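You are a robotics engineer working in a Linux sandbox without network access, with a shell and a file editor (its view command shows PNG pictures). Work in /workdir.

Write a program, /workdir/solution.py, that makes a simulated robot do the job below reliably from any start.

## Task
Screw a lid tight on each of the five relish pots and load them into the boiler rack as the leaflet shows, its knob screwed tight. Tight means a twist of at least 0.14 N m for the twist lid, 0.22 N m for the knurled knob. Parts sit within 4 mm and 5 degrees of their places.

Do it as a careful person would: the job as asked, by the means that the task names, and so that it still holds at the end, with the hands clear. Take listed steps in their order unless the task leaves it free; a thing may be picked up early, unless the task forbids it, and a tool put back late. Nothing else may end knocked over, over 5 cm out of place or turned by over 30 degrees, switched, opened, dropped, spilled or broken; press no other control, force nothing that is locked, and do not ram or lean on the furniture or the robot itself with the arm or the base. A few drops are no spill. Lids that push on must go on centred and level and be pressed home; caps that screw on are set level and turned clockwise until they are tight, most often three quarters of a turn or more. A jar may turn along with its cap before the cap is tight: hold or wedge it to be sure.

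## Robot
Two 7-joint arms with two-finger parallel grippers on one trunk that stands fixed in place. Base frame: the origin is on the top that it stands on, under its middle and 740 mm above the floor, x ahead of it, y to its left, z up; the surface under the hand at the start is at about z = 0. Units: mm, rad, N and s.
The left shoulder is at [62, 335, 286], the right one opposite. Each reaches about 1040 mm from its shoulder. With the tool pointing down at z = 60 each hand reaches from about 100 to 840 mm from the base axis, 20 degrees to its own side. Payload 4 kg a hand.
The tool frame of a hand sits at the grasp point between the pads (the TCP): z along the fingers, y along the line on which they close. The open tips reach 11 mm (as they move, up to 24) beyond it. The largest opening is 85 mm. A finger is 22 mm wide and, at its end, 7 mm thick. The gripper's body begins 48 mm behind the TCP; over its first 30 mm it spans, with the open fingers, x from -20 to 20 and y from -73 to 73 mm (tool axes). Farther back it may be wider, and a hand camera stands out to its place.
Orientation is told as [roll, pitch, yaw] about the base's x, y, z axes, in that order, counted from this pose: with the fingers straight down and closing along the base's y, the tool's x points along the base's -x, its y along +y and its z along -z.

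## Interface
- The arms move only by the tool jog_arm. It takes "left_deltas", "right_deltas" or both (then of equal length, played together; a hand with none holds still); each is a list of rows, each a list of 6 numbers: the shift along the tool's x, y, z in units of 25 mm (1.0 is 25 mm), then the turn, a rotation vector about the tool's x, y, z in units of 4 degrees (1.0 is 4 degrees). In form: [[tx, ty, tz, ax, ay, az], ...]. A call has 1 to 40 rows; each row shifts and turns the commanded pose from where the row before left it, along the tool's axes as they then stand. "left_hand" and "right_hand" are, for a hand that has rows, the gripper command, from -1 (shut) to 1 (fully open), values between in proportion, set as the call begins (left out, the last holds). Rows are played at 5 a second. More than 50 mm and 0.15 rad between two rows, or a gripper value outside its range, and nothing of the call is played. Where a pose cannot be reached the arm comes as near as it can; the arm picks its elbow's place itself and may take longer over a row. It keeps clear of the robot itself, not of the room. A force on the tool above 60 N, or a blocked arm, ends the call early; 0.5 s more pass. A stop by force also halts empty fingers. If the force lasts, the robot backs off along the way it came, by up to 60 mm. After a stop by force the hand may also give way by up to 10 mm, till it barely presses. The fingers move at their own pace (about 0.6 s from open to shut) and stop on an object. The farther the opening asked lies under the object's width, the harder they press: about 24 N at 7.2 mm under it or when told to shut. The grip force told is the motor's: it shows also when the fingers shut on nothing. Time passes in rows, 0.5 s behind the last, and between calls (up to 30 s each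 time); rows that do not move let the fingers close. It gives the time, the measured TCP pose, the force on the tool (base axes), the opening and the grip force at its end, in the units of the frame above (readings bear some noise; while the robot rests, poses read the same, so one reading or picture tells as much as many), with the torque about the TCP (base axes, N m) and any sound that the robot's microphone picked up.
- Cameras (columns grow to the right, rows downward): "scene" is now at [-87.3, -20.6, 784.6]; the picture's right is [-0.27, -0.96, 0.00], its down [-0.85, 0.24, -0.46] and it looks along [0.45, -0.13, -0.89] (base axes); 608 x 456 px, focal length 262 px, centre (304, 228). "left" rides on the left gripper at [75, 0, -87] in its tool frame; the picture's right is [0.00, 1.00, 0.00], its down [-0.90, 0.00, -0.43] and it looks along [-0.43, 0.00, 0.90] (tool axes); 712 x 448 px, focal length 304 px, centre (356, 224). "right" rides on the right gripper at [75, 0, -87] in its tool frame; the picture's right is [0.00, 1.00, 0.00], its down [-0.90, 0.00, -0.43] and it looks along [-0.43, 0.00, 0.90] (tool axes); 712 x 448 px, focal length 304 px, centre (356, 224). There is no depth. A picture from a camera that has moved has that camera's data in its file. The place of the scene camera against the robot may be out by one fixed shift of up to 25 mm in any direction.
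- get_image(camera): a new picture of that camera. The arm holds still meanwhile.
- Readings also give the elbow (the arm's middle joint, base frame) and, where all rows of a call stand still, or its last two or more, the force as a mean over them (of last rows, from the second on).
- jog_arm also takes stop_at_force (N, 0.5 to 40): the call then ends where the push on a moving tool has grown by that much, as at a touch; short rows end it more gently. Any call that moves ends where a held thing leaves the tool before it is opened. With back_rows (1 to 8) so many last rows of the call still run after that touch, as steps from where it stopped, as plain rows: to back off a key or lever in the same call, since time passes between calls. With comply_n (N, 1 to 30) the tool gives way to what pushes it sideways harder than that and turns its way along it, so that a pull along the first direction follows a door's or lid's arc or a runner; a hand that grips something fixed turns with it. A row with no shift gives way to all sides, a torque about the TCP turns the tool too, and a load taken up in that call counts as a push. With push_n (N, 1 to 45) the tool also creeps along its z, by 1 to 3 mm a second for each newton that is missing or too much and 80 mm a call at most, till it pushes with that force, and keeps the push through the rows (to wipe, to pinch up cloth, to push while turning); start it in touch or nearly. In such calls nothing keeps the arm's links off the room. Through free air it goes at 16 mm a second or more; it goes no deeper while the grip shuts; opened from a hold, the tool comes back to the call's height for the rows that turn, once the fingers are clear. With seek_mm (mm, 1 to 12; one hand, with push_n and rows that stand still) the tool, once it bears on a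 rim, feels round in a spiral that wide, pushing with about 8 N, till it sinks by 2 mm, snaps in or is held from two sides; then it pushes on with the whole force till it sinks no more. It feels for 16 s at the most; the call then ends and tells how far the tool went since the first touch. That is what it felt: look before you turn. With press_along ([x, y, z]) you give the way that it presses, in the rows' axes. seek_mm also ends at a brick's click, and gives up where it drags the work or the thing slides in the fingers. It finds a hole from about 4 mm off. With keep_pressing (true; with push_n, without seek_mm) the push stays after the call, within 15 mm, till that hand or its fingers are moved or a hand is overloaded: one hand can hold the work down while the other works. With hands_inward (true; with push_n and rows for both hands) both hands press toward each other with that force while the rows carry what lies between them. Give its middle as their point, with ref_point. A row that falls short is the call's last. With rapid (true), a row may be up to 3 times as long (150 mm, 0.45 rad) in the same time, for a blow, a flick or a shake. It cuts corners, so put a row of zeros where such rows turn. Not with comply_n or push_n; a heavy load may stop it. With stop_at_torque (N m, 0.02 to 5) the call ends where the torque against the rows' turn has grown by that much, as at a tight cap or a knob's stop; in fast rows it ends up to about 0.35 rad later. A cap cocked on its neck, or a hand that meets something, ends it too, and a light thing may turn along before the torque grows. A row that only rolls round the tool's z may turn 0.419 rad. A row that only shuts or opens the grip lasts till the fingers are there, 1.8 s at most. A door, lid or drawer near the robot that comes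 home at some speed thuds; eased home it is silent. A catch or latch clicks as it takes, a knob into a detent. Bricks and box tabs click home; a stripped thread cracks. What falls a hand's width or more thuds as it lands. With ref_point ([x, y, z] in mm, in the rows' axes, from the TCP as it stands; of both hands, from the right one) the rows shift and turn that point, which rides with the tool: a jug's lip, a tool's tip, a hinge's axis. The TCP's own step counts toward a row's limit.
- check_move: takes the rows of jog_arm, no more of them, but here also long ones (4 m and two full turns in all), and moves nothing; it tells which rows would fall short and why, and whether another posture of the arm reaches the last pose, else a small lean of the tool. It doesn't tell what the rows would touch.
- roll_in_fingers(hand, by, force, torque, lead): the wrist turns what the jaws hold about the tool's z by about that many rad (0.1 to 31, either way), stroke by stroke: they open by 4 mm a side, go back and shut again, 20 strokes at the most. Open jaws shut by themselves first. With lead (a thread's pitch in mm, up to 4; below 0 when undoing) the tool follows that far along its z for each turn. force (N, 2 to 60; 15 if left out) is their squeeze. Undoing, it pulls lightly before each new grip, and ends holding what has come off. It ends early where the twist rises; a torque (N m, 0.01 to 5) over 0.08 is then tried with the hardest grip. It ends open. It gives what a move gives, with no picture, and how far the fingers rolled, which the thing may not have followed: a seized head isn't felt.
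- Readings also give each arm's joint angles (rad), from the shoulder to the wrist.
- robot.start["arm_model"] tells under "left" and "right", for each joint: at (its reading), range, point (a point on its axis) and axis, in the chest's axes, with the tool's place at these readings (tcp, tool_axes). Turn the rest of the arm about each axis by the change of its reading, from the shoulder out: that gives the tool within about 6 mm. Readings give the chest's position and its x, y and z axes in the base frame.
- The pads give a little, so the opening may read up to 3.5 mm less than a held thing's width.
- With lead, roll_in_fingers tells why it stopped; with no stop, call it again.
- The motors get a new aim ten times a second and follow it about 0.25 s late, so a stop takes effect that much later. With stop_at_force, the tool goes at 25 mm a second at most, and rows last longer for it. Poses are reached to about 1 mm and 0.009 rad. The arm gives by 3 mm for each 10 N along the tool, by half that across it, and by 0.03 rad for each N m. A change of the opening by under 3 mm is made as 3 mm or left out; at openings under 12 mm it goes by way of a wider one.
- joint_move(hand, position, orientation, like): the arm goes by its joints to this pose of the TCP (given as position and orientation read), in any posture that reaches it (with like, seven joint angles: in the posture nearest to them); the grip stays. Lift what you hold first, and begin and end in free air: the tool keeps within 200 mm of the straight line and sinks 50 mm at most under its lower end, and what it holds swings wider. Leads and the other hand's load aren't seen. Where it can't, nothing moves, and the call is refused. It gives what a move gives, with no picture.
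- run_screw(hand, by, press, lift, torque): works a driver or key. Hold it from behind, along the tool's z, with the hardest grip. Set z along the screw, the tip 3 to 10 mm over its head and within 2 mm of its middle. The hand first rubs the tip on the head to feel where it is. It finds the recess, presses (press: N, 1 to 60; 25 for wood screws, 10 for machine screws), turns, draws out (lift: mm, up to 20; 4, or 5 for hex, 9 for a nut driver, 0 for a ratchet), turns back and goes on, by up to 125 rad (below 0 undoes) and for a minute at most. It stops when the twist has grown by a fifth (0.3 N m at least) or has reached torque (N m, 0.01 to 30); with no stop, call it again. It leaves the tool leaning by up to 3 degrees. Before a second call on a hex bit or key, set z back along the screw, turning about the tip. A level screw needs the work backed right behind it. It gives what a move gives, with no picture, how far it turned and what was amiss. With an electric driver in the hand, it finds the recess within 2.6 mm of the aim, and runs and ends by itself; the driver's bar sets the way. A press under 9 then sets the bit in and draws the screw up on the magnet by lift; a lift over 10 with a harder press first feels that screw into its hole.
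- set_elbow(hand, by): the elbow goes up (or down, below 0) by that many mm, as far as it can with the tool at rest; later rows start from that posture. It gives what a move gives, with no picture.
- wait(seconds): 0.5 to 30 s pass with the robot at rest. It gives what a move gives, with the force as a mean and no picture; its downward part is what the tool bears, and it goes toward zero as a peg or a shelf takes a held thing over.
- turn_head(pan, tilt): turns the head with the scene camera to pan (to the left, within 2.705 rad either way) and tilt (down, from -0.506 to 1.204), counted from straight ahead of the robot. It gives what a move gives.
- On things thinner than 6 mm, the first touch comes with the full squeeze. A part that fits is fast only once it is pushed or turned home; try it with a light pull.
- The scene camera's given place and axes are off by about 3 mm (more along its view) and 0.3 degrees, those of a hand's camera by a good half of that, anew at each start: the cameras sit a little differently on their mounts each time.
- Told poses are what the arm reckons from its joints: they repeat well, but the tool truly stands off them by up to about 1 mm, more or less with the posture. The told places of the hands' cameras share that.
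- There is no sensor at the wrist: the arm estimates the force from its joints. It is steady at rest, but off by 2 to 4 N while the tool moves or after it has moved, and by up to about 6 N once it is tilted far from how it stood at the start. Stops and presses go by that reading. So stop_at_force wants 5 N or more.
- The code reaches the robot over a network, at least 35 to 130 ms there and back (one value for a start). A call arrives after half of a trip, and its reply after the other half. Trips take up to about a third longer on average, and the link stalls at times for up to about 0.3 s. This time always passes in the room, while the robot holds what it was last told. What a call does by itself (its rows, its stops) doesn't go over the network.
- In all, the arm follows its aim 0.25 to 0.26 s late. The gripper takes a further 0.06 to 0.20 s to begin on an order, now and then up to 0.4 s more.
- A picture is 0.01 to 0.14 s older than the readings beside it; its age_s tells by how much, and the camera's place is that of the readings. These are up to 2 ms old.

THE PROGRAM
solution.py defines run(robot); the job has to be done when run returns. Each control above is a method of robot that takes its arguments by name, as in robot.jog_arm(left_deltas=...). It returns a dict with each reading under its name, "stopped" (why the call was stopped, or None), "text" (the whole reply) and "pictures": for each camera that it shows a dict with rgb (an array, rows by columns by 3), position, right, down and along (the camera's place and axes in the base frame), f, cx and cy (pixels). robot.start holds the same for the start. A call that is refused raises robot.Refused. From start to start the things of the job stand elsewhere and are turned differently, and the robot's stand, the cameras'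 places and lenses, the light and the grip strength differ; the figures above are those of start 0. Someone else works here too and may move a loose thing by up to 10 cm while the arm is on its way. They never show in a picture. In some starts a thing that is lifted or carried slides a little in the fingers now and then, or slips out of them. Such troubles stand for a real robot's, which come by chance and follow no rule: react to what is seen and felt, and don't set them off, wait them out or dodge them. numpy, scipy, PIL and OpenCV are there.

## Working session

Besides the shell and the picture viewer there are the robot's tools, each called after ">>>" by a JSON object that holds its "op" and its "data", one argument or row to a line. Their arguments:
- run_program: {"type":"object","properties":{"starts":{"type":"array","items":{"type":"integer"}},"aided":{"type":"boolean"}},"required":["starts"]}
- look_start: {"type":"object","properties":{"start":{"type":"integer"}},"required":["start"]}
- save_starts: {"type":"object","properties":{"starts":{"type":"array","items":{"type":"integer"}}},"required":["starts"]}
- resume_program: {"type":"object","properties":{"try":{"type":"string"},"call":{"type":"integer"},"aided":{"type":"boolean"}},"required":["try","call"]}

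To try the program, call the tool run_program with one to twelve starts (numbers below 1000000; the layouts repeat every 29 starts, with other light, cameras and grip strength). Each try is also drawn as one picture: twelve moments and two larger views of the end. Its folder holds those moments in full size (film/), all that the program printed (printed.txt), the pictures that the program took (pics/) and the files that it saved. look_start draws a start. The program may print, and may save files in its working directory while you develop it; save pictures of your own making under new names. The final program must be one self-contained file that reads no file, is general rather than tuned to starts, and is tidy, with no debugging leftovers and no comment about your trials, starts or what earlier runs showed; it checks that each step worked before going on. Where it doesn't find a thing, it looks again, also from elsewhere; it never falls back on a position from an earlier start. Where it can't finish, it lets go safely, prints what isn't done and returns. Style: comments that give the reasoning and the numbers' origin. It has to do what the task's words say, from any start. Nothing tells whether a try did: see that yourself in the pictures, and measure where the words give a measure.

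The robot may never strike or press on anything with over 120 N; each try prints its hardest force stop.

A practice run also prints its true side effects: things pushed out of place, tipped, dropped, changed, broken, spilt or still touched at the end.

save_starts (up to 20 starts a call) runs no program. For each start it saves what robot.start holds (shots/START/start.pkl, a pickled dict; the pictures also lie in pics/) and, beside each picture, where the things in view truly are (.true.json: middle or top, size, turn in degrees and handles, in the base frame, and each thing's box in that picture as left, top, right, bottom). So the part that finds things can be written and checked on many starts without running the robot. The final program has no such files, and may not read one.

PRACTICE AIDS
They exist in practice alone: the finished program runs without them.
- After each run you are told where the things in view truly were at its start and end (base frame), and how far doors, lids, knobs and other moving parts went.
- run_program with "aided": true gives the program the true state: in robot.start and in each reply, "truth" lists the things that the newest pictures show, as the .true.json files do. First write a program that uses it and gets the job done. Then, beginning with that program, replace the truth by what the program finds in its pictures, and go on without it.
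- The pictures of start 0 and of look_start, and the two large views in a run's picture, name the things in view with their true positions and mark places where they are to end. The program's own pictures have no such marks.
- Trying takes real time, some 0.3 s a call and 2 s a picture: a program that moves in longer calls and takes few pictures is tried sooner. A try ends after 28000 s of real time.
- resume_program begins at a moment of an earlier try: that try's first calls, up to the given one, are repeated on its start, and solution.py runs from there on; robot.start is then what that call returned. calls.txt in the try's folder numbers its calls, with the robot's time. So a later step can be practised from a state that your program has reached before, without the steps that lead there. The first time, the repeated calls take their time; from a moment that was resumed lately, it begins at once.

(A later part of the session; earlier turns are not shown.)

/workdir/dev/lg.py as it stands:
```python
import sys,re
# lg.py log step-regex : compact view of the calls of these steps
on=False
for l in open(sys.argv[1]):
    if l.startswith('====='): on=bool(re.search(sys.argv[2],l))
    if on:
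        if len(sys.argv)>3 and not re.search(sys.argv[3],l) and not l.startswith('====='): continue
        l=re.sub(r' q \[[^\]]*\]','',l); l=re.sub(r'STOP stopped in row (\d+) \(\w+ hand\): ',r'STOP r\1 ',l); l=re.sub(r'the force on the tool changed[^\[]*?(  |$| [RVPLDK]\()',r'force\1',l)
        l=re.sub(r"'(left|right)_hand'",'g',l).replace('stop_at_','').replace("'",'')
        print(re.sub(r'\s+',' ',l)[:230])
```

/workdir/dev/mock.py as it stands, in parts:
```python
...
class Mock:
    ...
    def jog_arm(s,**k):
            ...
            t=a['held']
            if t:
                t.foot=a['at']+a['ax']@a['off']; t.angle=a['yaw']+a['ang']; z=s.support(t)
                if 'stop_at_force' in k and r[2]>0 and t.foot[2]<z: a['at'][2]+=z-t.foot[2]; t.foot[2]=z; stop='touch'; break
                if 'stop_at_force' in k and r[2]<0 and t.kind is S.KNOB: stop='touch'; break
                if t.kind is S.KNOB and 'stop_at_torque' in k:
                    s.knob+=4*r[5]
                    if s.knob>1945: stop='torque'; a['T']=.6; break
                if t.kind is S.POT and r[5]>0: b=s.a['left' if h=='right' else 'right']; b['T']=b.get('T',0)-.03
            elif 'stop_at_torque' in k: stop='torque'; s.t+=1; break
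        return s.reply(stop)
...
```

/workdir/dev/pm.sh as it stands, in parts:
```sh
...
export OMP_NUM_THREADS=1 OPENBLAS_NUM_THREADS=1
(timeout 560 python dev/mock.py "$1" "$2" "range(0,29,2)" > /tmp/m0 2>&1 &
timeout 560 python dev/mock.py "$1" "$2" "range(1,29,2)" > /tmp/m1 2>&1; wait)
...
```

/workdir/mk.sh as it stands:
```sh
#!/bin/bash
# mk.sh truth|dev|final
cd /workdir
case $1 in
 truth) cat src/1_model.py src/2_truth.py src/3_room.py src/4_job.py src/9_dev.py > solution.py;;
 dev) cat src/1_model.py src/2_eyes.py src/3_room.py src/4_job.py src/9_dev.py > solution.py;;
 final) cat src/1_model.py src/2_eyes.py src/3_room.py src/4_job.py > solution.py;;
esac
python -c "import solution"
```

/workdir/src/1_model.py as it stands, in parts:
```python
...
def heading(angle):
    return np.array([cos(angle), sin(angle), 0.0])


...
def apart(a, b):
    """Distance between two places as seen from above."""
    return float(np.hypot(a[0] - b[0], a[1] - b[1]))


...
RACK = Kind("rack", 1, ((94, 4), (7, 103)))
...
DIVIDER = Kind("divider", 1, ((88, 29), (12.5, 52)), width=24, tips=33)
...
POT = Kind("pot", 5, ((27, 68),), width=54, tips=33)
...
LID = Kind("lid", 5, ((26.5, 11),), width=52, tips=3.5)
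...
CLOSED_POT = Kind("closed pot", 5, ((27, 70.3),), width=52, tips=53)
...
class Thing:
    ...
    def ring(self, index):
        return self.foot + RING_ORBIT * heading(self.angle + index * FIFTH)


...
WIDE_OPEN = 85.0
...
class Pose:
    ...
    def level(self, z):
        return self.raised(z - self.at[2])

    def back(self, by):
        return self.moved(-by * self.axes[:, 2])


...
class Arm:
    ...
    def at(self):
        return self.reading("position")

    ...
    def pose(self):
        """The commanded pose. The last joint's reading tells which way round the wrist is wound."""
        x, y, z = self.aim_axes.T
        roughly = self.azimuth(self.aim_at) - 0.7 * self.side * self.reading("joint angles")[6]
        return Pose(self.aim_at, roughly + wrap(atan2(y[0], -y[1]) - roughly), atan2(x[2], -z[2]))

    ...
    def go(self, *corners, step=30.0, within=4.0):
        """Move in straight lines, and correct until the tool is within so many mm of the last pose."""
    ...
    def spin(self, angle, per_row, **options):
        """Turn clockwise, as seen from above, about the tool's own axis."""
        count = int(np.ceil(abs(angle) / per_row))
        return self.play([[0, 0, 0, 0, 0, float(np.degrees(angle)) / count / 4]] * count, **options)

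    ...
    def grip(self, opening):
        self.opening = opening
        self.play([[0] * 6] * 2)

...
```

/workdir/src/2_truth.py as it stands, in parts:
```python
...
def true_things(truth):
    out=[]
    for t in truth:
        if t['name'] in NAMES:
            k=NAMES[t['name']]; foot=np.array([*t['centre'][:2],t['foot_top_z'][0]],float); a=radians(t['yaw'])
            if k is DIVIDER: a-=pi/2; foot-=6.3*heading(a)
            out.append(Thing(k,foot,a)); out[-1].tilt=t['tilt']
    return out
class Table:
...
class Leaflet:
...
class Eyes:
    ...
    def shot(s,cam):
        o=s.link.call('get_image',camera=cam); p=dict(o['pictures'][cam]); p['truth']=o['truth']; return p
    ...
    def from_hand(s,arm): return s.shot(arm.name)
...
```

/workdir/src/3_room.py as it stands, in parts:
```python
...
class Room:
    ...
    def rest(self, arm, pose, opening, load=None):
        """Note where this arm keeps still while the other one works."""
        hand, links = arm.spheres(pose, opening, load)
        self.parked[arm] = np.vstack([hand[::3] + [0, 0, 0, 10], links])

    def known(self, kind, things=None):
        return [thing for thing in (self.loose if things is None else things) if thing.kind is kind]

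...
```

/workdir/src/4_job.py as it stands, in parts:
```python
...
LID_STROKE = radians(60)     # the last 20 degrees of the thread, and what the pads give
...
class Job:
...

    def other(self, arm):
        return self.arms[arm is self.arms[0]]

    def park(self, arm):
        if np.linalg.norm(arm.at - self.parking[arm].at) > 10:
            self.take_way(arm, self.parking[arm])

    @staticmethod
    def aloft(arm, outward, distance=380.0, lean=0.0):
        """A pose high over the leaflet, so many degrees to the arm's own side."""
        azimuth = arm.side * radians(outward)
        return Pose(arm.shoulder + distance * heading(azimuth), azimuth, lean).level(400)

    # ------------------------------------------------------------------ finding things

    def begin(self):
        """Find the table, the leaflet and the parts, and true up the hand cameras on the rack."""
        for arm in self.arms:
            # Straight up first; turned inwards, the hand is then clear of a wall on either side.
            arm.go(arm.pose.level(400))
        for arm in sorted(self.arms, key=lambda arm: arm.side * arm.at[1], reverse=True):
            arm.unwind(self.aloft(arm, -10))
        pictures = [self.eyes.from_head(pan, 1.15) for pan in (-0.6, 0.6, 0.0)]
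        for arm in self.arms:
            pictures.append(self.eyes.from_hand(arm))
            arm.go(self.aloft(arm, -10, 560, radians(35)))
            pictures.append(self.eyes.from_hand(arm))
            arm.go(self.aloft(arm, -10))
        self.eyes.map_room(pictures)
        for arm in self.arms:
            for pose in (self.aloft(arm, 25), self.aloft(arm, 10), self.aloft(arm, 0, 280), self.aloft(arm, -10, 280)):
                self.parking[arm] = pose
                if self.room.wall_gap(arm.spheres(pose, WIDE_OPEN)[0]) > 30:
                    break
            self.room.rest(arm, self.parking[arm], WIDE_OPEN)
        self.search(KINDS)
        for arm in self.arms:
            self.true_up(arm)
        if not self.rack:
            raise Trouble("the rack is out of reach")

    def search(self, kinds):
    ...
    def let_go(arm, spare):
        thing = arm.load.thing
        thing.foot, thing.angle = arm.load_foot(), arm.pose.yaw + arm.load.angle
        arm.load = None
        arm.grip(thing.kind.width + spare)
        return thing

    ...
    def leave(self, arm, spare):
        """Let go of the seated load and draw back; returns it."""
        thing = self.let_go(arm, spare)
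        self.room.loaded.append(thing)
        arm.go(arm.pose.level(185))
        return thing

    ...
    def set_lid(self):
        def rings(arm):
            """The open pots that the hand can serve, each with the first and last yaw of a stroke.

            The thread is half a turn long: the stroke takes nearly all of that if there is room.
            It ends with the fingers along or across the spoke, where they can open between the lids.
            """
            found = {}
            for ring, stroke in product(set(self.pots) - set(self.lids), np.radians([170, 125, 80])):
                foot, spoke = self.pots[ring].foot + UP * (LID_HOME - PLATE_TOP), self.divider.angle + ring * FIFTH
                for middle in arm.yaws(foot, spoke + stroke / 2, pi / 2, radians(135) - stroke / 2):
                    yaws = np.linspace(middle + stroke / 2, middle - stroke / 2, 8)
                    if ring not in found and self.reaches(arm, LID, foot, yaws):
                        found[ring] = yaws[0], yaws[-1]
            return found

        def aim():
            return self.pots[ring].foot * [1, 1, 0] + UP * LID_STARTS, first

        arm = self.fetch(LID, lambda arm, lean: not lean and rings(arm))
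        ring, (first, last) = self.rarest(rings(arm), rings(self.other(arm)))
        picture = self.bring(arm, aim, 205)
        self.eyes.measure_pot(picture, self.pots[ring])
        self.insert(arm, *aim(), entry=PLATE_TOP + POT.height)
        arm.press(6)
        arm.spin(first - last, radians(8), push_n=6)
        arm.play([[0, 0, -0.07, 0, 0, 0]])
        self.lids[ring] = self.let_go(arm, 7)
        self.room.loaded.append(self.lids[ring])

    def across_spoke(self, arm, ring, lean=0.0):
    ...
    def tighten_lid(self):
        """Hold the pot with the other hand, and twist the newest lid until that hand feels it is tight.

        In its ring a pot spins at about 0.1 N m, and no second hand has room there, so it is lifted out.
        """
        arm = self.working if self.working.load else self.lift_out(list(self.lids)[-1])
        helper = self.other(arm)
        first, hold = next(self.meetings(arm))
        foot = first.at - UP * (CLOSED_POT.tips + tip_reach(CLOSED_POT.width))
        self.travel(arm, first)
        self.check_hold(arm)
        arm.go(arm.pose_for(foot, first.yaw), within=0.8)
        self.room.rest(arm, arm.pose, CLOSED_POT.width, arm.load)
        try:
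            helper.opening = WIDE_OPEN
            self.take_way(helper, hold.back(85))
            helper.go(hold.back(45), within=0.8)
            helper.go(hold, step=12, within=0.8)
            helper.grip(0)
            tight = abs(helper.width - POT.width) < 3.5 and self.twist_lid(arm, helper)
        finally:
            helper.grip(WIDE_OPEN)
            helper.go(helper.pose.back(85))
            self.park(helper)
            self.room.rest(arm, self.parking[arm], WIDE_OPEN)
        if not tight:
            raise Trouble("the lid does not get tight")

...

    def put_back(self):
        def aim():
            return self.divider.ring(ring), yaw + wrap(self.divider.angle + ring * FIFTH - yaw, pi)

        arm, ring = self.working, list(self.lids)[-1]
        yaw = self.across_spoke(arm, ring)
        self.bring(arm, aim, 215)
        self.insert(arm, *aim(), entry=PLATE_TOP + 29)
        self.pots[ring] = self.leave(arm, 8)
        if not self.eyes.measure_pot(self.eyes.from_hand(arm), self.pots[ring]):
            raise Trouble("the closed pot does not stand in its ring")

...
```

```bash
cd /workdir; grep -n "=====" runs/018_start11/log.txt | sed -n 8,12p; sed -n 20p runs/018_start11/log.txt; python dev/lg.py runs/018_start11/log.txt "setting lid 1" | tail -3
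cat > dev/res_truth.py <<'E'

def _rebuild(self):
    r=self.room
    r.table=Table((-40,-740),(850,500)); r.leaflet=Leaflet(np.array([531.1,-205.0,0]),heading(radians(LEAFA)))
    for arm in self.arms:
        self.parking[arm]=self.aloft(arm,25); r.rest(arm,self.parking[arm],WIDE_OPEN); arm.opening=arm.opening_sent=round(arm.width)
    arm=self.working=min(self.arms,key=lambda a:a.at[2])
    arm.go(arm.pose.level(190))
    th=true_things(self.eyes.from_hand(arm)['truth'])
    for t in true_things(self.eyes.shot('scene')['truth']):
        if not any(o.kind is t.kind and apart(o.foot,t.foot)<5 for o in th): th.append(t)
    r.loose=[t for t in th if t.foot[2]<2]; r.loaded=[t for t in th if t.foot[2]>=2]
    self.rack=r.known(RACK)[0]; self.divider=r.known(DIVIDER,r.loaded)[0]
    for i in range(5):
        self.pots[i]=min(r.known(POT,r.loaded),key=lambda t:apart(t.foot,self.divider.ring(i)))
        for l in r.known(LID,r.loaded):
            if apart(l.foot,self.pots[i].foot)<5: self.lids[i]=l
    print(len(r.loose),len(r.loaded),self.lids)
Job.steps=lambda self:[('rebuild',lambda:_rebuild(self)),('tightening lid 1',self.tighten_lid),('putting back',self.put_back)]
E

```

```text
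125:===== setting pot 5 call 128 real 574 cpu 10
143:===== setting lid 1 call 147 real 657 cpu 11
165:===== tightening lid 1 call 169 real 768 cpu 13
174:===== setting lid 2 call 177 real 806 cpu 13
194:===== tightening lid 2 call 198 real 932 cpu 14
>>> table (np.float64(-40.0), np.float64(-740.0)) (np.float64(850.0), np.float64(500.0)) Leaflet(front=array([ 531.13156466, -205.0242518 ,    0.        ]), back=array([0.99862953, 0.05233596, 0.        ]))
167 325.2 r set_lid/spin dz0 a170 {push_n: 6} [247.7, -45.9, 86.8] F [-1.5, -0.2, 3.8] Tz 0.24 w 52.2 19.2 P(247,-45,4 y118 t1) L(247,-45,63 y-35 t1) 
168 326.1 r set_lid dz-2 a0 [247.7, -46.1, 86.8] F [-0.4, 1.5, 0.5] Tz 0.13 w 52.2 19.5 P(247,-45,4 y118 t0) L(247,-45,63 y-35 t0) 
169 327.2 r set_lid/let_go/grip dz0 a0 {g: 0.39} [247.9, -45.7, 87.0] F [-1.1, 0.5, -0.3] Tz -0.03 w 59.2 0.1 P(247,-45,4 y118 t0) L(247,-45,63 y-35 t0) 
```

```bash
cd /workdir; python - <<'E'
p='src/4_job.py'; s=open(p).read()
s=s.replace('''        self.lids[ring] = self.let_go(arm, 7)
        self.room.loaded.append(self.lids[ring])
''','''        self.lids[ring] = self.leave(arm, 7)
''')
open(p,'w').write(s)
E
sed -i 's/LEAFA/3/' dev/res_truth.py; ./mk.sh truth; cat dev/res_truth.py >> solution.py; python -c "import solution"
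```

```text
(no output)
```

>>> {"op": "resume_program", "data": {
  "try": "runs/018_start11",
  "call": 169,
  "aided": true
}}

```text
start 11: the program ran to its end; ended at 424 s after 54 calls; force stops 0; side effects: none; picture: runs/020_start11/film.png
truly, at the start (base frame, mm): boiler rack middle [265.0, -98.0, 52.0], turned -89.0 degrees; ring divider middle [144.0, -538.0, 26.0], turned 64.0 degrees; relish pot middle [207.0, 81.0, 34.0], turned 86.0 degrees; relish pot middle [181.0, 306.0, 34.0], turned -68.0 degrees; relish pot middle [464.0, -90.0, 34.0], turned 82.0 degrees; relish pot middle [253.0, 162.0, 34.0], turned 7.0 degrees; relish pot middle [339.0, 83.0, 34.0], turned -56.0 degrees; clamp disc middle [309.0, 303.0, 9.0], turned -94.0 degrees; twist lid middle [221.0, -280.0, 6.0], turned 90.0 degrees; twist lid middle [320.0, -265.0, 6.0], turned 50.0 degrees; twist lid middle [426.0, -279.0, 6.0], turned -130.0 degrees; twist lid middle [377.0, -410.0, 6.0], turned 58.0 degrees; twist lid middle [41.0, -190.0, 6.0], turned -15.0 degrees; knurled knob middle [336.0, -519.0, 17.0], turned 78.0 degrees; leaflet middle [627.0, -200.0, 133.0], turned -87.0 degrees
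truly, at the end (base frame, mm): boiler rack middle [266.0, -100.0, 52.0], turned -89.0 degrees; ring divider middle [264.0, -94.0, 30.0], turned -162.0 degrees; relish pot middle [250.0, -47.0, 38.0], turned 173.0 degrees; relish pot middle [311.0, -65.0, 38.0], turned -47.0 degrees; relish pot middle [249.0, -154.0, 38.0], turned 128.0 degrees; relish pot middle [311.0, -132.0, 38.0], turned 18.0 degrees; relish pot middle [210.0, -99.0, 38.0], turned -111.0 degrees; clamp disc middle [309.0, 303.0, 9.0], turned -94.0 degrees; twist lid middle [221.0, -280.0, 6.0], turned 90.0 degrees; twist lid middle [250.0, -47.0, 69.0], turned 3.0 degrees; twist lid middle [426.0, -279.0, 6.0], turned -130.0 degrees; twist lid middle [377.0, -410.0, 6.0], turned 58.0 degrees; twist lid middle [41.0, -190.0, 6.0], turned -15.0 degrees; knurled knob middle [336.0, -519.0, 17.0], turned 78.0 degrees
7 7 {0: Thing(kind=Kind(name='lid', count=5, solids=((26.5, 11),), width=52, tips=3.5), foot=array([247., -45.,  63.]), angle=-0.6108652381980153, blur=0.0)}
The rack is loaded.
```

```bash
cd /workdir; sed -i 's/\[:230\]/[:270]/' dev/lg.py; python dev/lg.py runs/020_start11/log.txt "tight|put"; grep -h " l " runs/020_start11/log.txt | grep -o "q \[[^]]*\]"
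```

```text
===== tightening lid 1 call 3 real 6 cpu 1 
5 336.5 r ghten_lid/lift_out/travel/take_way dz0 a-180 {g: 0.41} [247.8, -45.4, 190.0] F [1.5, 0.4, 0.2] Tz 0.01 other [1.0, -0.3, -1.9] 0.08 w 59.2 0.1 P(247,-45,4 y118 t0) L(247,-45,63 y-35 t0) 
6 PIC right tighten_lid/lift_out 
7 338.4 r tighten_lid/lift_out/go dz89 a-0 [247.5, -45.6, 101.2] F [-0.8, 0.5, -0.5] Tz 0.03 other [0.9, -0.4, -1.9] 0.09 w 59.2 0.0 P(247,-45,4 y118 t0) L(247,-45,63 y-35 t0) 
8 339.6 r tighten_lid/lift_out/go dz-0 a-0 [247.6, -45.5, 101.4] F [-0.8, 0.5, -0.5] Tz 0.03 other [0.9, -0.4, -1.9] 0.1 w 59.2 0.0 P(247,-45,4 y118 t0) L(247,-45,63 y-35 t0) 
9 341.6 r tighten_lid/lift_out/feel dz24 a-0 {force: 7} [247.9, -45.0, 77.5] F [-1.2, 0.8, 1.5] Tz 0.06 other [0.9, -0.4, -1.9] 0.09 w 59.2 0.0 P(247,-45,4 y118 t0) L(247,-45,63 y-35 t0) 
10 343.0 r tighten_lid/lift_out/grip dz0 a0 {g: -1.0} [247.2, -45.1, 77.9] F [-1.3, 0.7, 0.6] Tz 0.03 other [0.9, -0.4, -1.9] 0.08 w 51.4 19.9 P(247,-45,4 y118 t0) L(247,-45,63 y-35 t0) 
11 345.1 r tighten_lid/lift_out/go dz-40 a-0 [247.7, -45.5, 117.8] F [-0.6, -0.2, -2.9] Tz 0.04 other [1.0, -0.4, -1.9] 0.09 w 51.4 19.9 P(247,-46,44 y118 t1) L(247,-46,103 y-35 t1) 
12 346.9 r tighten_lid/lift_out/go dz-97 a-0 [247.3, -44.9, 215.4] F [0.0, 1.3, -2.4] Tz 0.05 other [0.9, -0.4, -1.9] 0.08 w 51.4 19.0 P(247,-45,142 y118 t1) L(247,-45,201 y-35 t1) 
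14 352.9 r tighten_lid/travel/take_way dz-18 a141 [372.8, -256.6, 234.5] F [0.1, 1.2, -1.9] Tz 0.11 other [0.9, -0.4, -1.9] 0.1 w 51.4 20.2 P(373,-256,161 y-23 t0) L(373,-256,220 y-176 t0) 
15 PIC right tighten_lid/check_hold 
>>> LOAD pot [0.2 0.9 0.4] tilt 0 ang 9.0 
16 354.2 r tighten_lid/go dz-0 a-0 [372.7, -256.6, 234.5] F [0.1, 1.2, -1.8] Tz 0.11 other [1.0, -0.5, -1.9] 0.1 w 51.4 19.4 P(373,-256,161 y-23 t0) L(373,-256,220 y-176 t0) 
17 355.4 r tighten_lid/go dz0 a-0 [372.2, -257.5, 234.5] F [-1.0, 0.4, -1.0] Tz 0.14 other [0.9, -0.4, -1.8] 0.09 w 51.4 19.7 P(372,-256,160 y-23 t1) L(372,-257,220 y-176 t1) 
19 361.9 l tighten_lid/take_way dz199 a58 {g: 1.0} [329.7, -176.4, 188.8] F [-0.1, -0.3, 1.7] Tz -0.27 other [-1.0, 0.3, -1.0] 0.11 w 84.7 0.0 
20 363.3 l tighten_lid/go dz40 a-0 [348.8, -212.1, 185.7] F [-0.5, -1.1, 1.5] Tz 0.04 other [-1.1, 0.4, -1.0] 0.13 w 84.7 0.1 
21 364.5 l tighten_lid/go dz-0 a-0 [348.8, -212.1, 185.7] F [-0.4, -1.2, 1.4] Tz 0.04 other [-1.1, 0.3, -1.0] 0.13 w 84.7 0.0 
22 365.7 l tighten_lid/go dz-0 a-0 [348.8, -212.1, 185.7] F [-0.5, -1.2, 1.4] Tz 0.03 other [-1.1, 0.3, -1.1] 0.13 w 84.7 0.0 
23 367.0 l tighten_lid/go dz-0 a-0 [348.5, -212.2, 186.5] F [-0.1, -0.6, 0.7] Tz -0.14 other [-1.1, 0.3, -1.1] 0.11 w 84.7 0.1 
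24 368.8 l tighten_lid/go dz45 a0 [369.9, -252.2, 182.4] F [-0.8, -0.5, 1.1] Tz 0.06 other [-1.1, 0.3, -1.1] 0.11 w 84.7 0.0 P(372,-256,160 y-23 t1) L(372,-257,219 y-176 t1) 
25 370.7 l tighten_lid/grip dz0 a0 {g: -1.0} [369.9, -252.1, 182.8] F [-0.7, -0.8, 1.2] Tz -0.07 other [-0.9, 0.2, 0.2] 0.13 w 53.6 19.8 P(372,-256,161 y-23 t1) L(372,-257,220 y-176 t1) 
26 372.1 r tighten_lid/twist_lid/spin dz0 a15 [371.8, -257.3, 234.6] F [0.9, 1.0, -2.8] Tz 0.29 other [-1.0, 0.4, 1.3] -0.29 w 51.4 19.4 P(372,-256,161 y-23 t1) L(372,-257,220 y169 t1) 
>>> TWIST -0.22 
27 373.5 r tighten_lid/twist_lid/spin dz0 a15 [371.9, -257.1, 234.7] F [-0.3, 0.7, -1.1] Tz 0.38 other [-0.8, -0.7, 1.5] -0.38 w 52.5 19.8 P(371,-255,159 y-29 t3) L(372,-257,218 y161 t3) 
>>> TWIST -0.31 
28 374.9 r tighten_lid/twist_lid/spin dz0 a15 [372.1, -257.1, 234.9] F [-1.6, -0.4, -0.7] Tz 0.75 other [-0.4, -0.3, 1.2] -0.54 w 51.4 19.6 P(372,-255,159 y-29 t3) L(372,-257,218 y161 t3) 
>>> TWIST -0.47 
29 376.3 r tighten_lid/twist_lid/spin dz0 a15 [372.0, -257.1, 234.6] F [0.4, -0.9, 0.7] Tz 0.19 other [-1.0, -0.6, 1.6] -0.37 w 52.5 19.8 P(372,-255,159 y-29 t3) L(372,-257,218 y161 t3) 
>>> TWIST -0.3 
30 377.7 r tighten_lid/twist_lid/grip dz0 a0 {g: 0.41} [372.0, -257.2, 234.5] F [-0.1, -0.9, 0.7] Tz -0.01 other [-1.0, -0.7, 1.4] 0.04 w 60.3 0.0 P(372,-255,159 y-29 t3) L(372,-257,218 y161 t3) 
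31 379.3 r tighten_lid/twist_lid/spin dz0 a-60 [372.2, -256.8, 234.5] F [-1.0, -0.4, 0.3] Tz 0.03 other [-1.1, -0.5, 1.5] 0.03 w 59.9 0.0 P(372,-255,159 y-29 t3) L(372,-257,218 y161 t3) 
32 381.0 r tighten_lid/twist_lid/grip dz0 a0 {g: -1.0} [372.1, -256.8, 234.5] F [-1.2, -0.8, 0.8] Tz 0.04 other [-0.6, -0.3, 1.3] -0.1 w 52.2 19.7 P(372,-255,159 y-29 t3) L(372,-257,218 y161 t3) 
33 382.5 r tighten_lid/twist_lid/spin dz0 a15 [372.3, -257.0, 234.5] F [-0.5, 0.3, -0.1] Tz 0.26 other [-0.3, -0.2, 1.0] -0.2 w 52.5 20.1 P(372,-255,159 y-29 t3) L(372,-257,218 y161 t3) 
>>> TWIST -0.1 
34 383.9 r tighten_lid/twist_lid/spin dz0 a15 [371.9, -257.0, 234.4] F [0.6, -0.5, 0.8] Tz 0.38 other [0.1, -0.1, 0.9] -0.57 w 52.5 19.7 P(371,-255,159 y-29 t3) L(372,-257,218 y161 t3) 
>>> TWIST -0.47 
35 385.4 r tighten_lid/twist_lid/spin dz0 a15 [371.8, -257.0, 234.5] F [-0.2, 0.7, 2.2] Tz 0.6 other [-0.1, -0.3, 1.3] -0.5 w 51.4 19.3 P(371,-255,159 y-30 t3) L(372,-257,218 y160 t3) 
>>> TWIST -0.4 
36 386.8 r tighten_lid/twist_lid/spin dz0 a15 [372.3, -257.0, 234.3] F [0.0, -0.4, 0.7] Tz 0.29 other [-0.4, -1.0, 1.1] -0.24 w 52.5 19.9 P(372,-255,159 y-29 t3) L(372,-257,218 y161 t3) 
>>> TWIST -0.14 
37 388.2 l tighten_lid/grip dz0 a0 {g: 1.0} [369.4, -252.3, 182.4] F [-0.6, -1.4, 0.9] Tz -0.15 other [0.9, -0.7, 0.5] 0.08 w 85.1 0.0 P(372,-255,158 y-29 t3) L(372,-257,217 y161 t3) 
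38 389.8 l tighten_lid/go dz-85 a0 [329.9, -177.7, 190.5] F [-0.6, -0.9, 1.1] Tz -0.08 other [0.9, -0.7, 0.5] 0.08 w 85.1 0.0 
40 396.2 l tighten_lid/park/take_way dz-234 a-59 [403.9, 490.6, 400.0] F [0.4, -1.3, -0.2] Tz -0.03 other [0.9, -0.7, 0.5] 0.08 w 85.1 0.0 
===== putting back call 40 real 189 cpu 2 
42 404.0 r put_back/bring/travel/take_way dz19 a-201 [248.1, -46.2, 215.2] F [0.9, 0.2, 0.3] Tz 0.22 w 52.5 20.0 
43 PIC right put_back/bring/check_hold 
>>> LOAD pot [ 0.7 0.1 -1.3] tilt 3 ang 62.1 
44 406.3 r put_back/insert/go dz101 a-0 [248.1, -46.3, 114.1] F [-0.4, 2.0, 0.2] Tz 0.03 w 52.5 19.7 P(249,-47,39 y171 t3) L(248,-46,98 y1 t3) 
45 407.5 r put_back/insert/go dz0 a-0 [248.1, -46.3, 114.2] F [-0.4, 2.0, 0.3] Tz 0.04 w 52.5 19.6 P(249,-47,39 y171 t3) L(248,-46,98 y1 t3) 
46 408.7 r put_back/insert/go dz0 a-0 [248.4, -47.3, 114.4] F [-1.1, 0.9, 0.3] Tz 0.07 w 52.5 19.9 P(249,-48,39 y172 t3) L(248,-47,98 y2 t3) 
47 409.9 r put_back/insert/go dz0 a0 [248.2, -47.4, 113.8] F [-0.2, 0.6, 1.5] Tz 0.09 w 52.5 19.8 P(249,-48,38 y172 t3) L(248,-47,98 y2 t3) 
48 414.6 r put_back/insert/feel dz39 a0 {force: 7} [249.1, -46.7, 78.0] F [-0.3, -1.4, 5.9] Tz 0.11 w 52.5 20.2 P(249,-46,4 y172 t2) L(249,-46,63 y2 t2) 
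49 416.2 r put_back/leave/let_go/grip dz0 a0 {g: 0.41} [249.1, -46.7, 78.0] F [-0.6, -0.2, 1.7] Tz 0.09 w 60.3 0.0 P(250,-47,4 y173 t0) L(250,-47,63 y3 t0) 
50 418.0 r put_back/leave/go dz-107 a-0 [249.1, -47.3, 183.0] F [-1.2, 2.4, 0.1] Tz 0.11 w 59.9 0.0 
51 PIC right put_back 
53 424.0 r finish/park/take_way dz-218 a134 [403.1, -490.9, 401.3] F [0.2, 0.5, -0.2] Tz 0.07 w 59.9 0.2 
>>> The rack is loaded. 
q [1.0, 1.0, -0.2, 2.4, 0.0, -1.8, 0.1]
q [1.0, 1.0, -0.2, 2.3, 0.0, -1.6, 0.1]
q [1.0, 1.0, -0.2, 2.3, 0.0, -1.6, 0.1]
q [1.0, 1.0, -0.2, 2.3, 0.0, -1.6, 0.1]
q [1.0, 1.0, -0.2, 2.3, 0.0, -1.6, 0.1]
q [1.0, 1.0, -0.2, 2.2, 0.0, -1.5, 0.1]
q [1.0, 1.0, -0.2, 2.2, 0.0, -1.5, 0.1]
q [1.0, 1.0, -0.2, 2.2, 0.0, -1.5, 0.1]
q [1.0, 1.0, -0.1, 2.4, 0.0, -1.7, 0.1]
q [-0.0, 0.2, 0.5, 1.4, -0.1, 1.6, 0.1]
```

View /workdir/runs/020_start11/film.png

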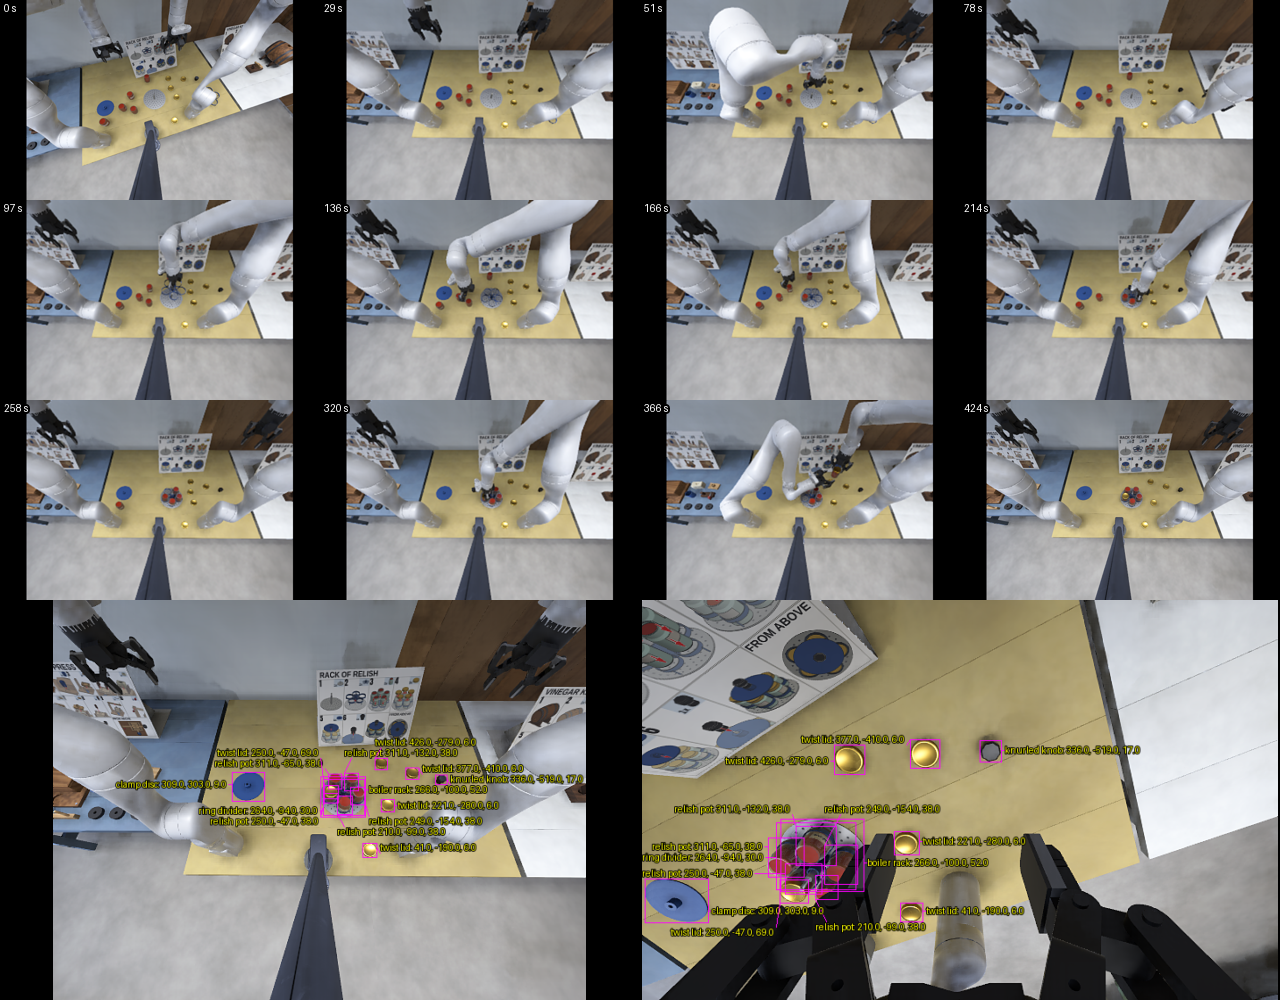

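```bash
cd /workdir; python - <<'E'
p='src/4_job.py'; s=open(p).read()
a=s.index("    @staticmethod\n    def twist_lid"); b=s.index("    def put_back(self):")
s=s[:a]+'''    @staticmethod
    def twist_lid(arm, helper):
        """Hold the pot and turn the lid in small steps; True once it is tight.

        0.14 N m are asked for, and the resting helper's reading of the twist may be off by 0.1.
        At 0.38 the turning ends, before the pads slip and tilt the pot.
        """
        slack = helper.twist
        helper.grip(0)
        if abs(helper.width - POT.width) > 3.5:
            return False
        for stroke in range(4):
            if stroke:
                arm.grip(CLOSED_POT.width + 8)
                arm.spin(-LID_STROKE, radians(20))
                arm.grip(0)
            most = 0.0
            for step in (9, 6, 3, 3, 3, 3, 3, 6, 6, 6, 6, 6):
                arm.spin(radians(step), radians(3))
                most = max(most, slack - helper.twist)
                if most > 0.38:
                    return True
            if most > 0.25:
                return True
        return False

'''+s[b:]
s=s.replace('''            helper.grip(0)
            tight = abs(helper.width - POT.width) < 3.5 and self.twist_lid(arm, helper)
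''','''            tight = self.twist_lid(arm, helper)
''')
s=s.replace("            helper.go(hold.back(45), within=0.8)\n            helper.go(hold, step=12, within=0.8)\n","            helper.go(hold, step=12, within=1.0)\n")
open(p,'w').write(s)
p='dev/mock.py'; s=open(p).read()
s=s.replace("b['T']=b.get('T',0)-.03","b['T']=b.get('T',0)-.05")
open(p,'w').write(s)
E
python dev/mock.py 0 "[0]" "[0,15]"; ./mk.sh truth
```

```text
0 0 OK t1012 c527 p83 cpu23 divR potR potR potR potL potR lidL lidR lidR-20* lidL lidR-30* lidL lidR-30* lidL disL-20 knoR []
15 0 OK t902 c487 p79 cpu21 divR potR potR potL potR potL lidL lidL lidL lidL-20* lidL lidL disL knoL []
2 2
```

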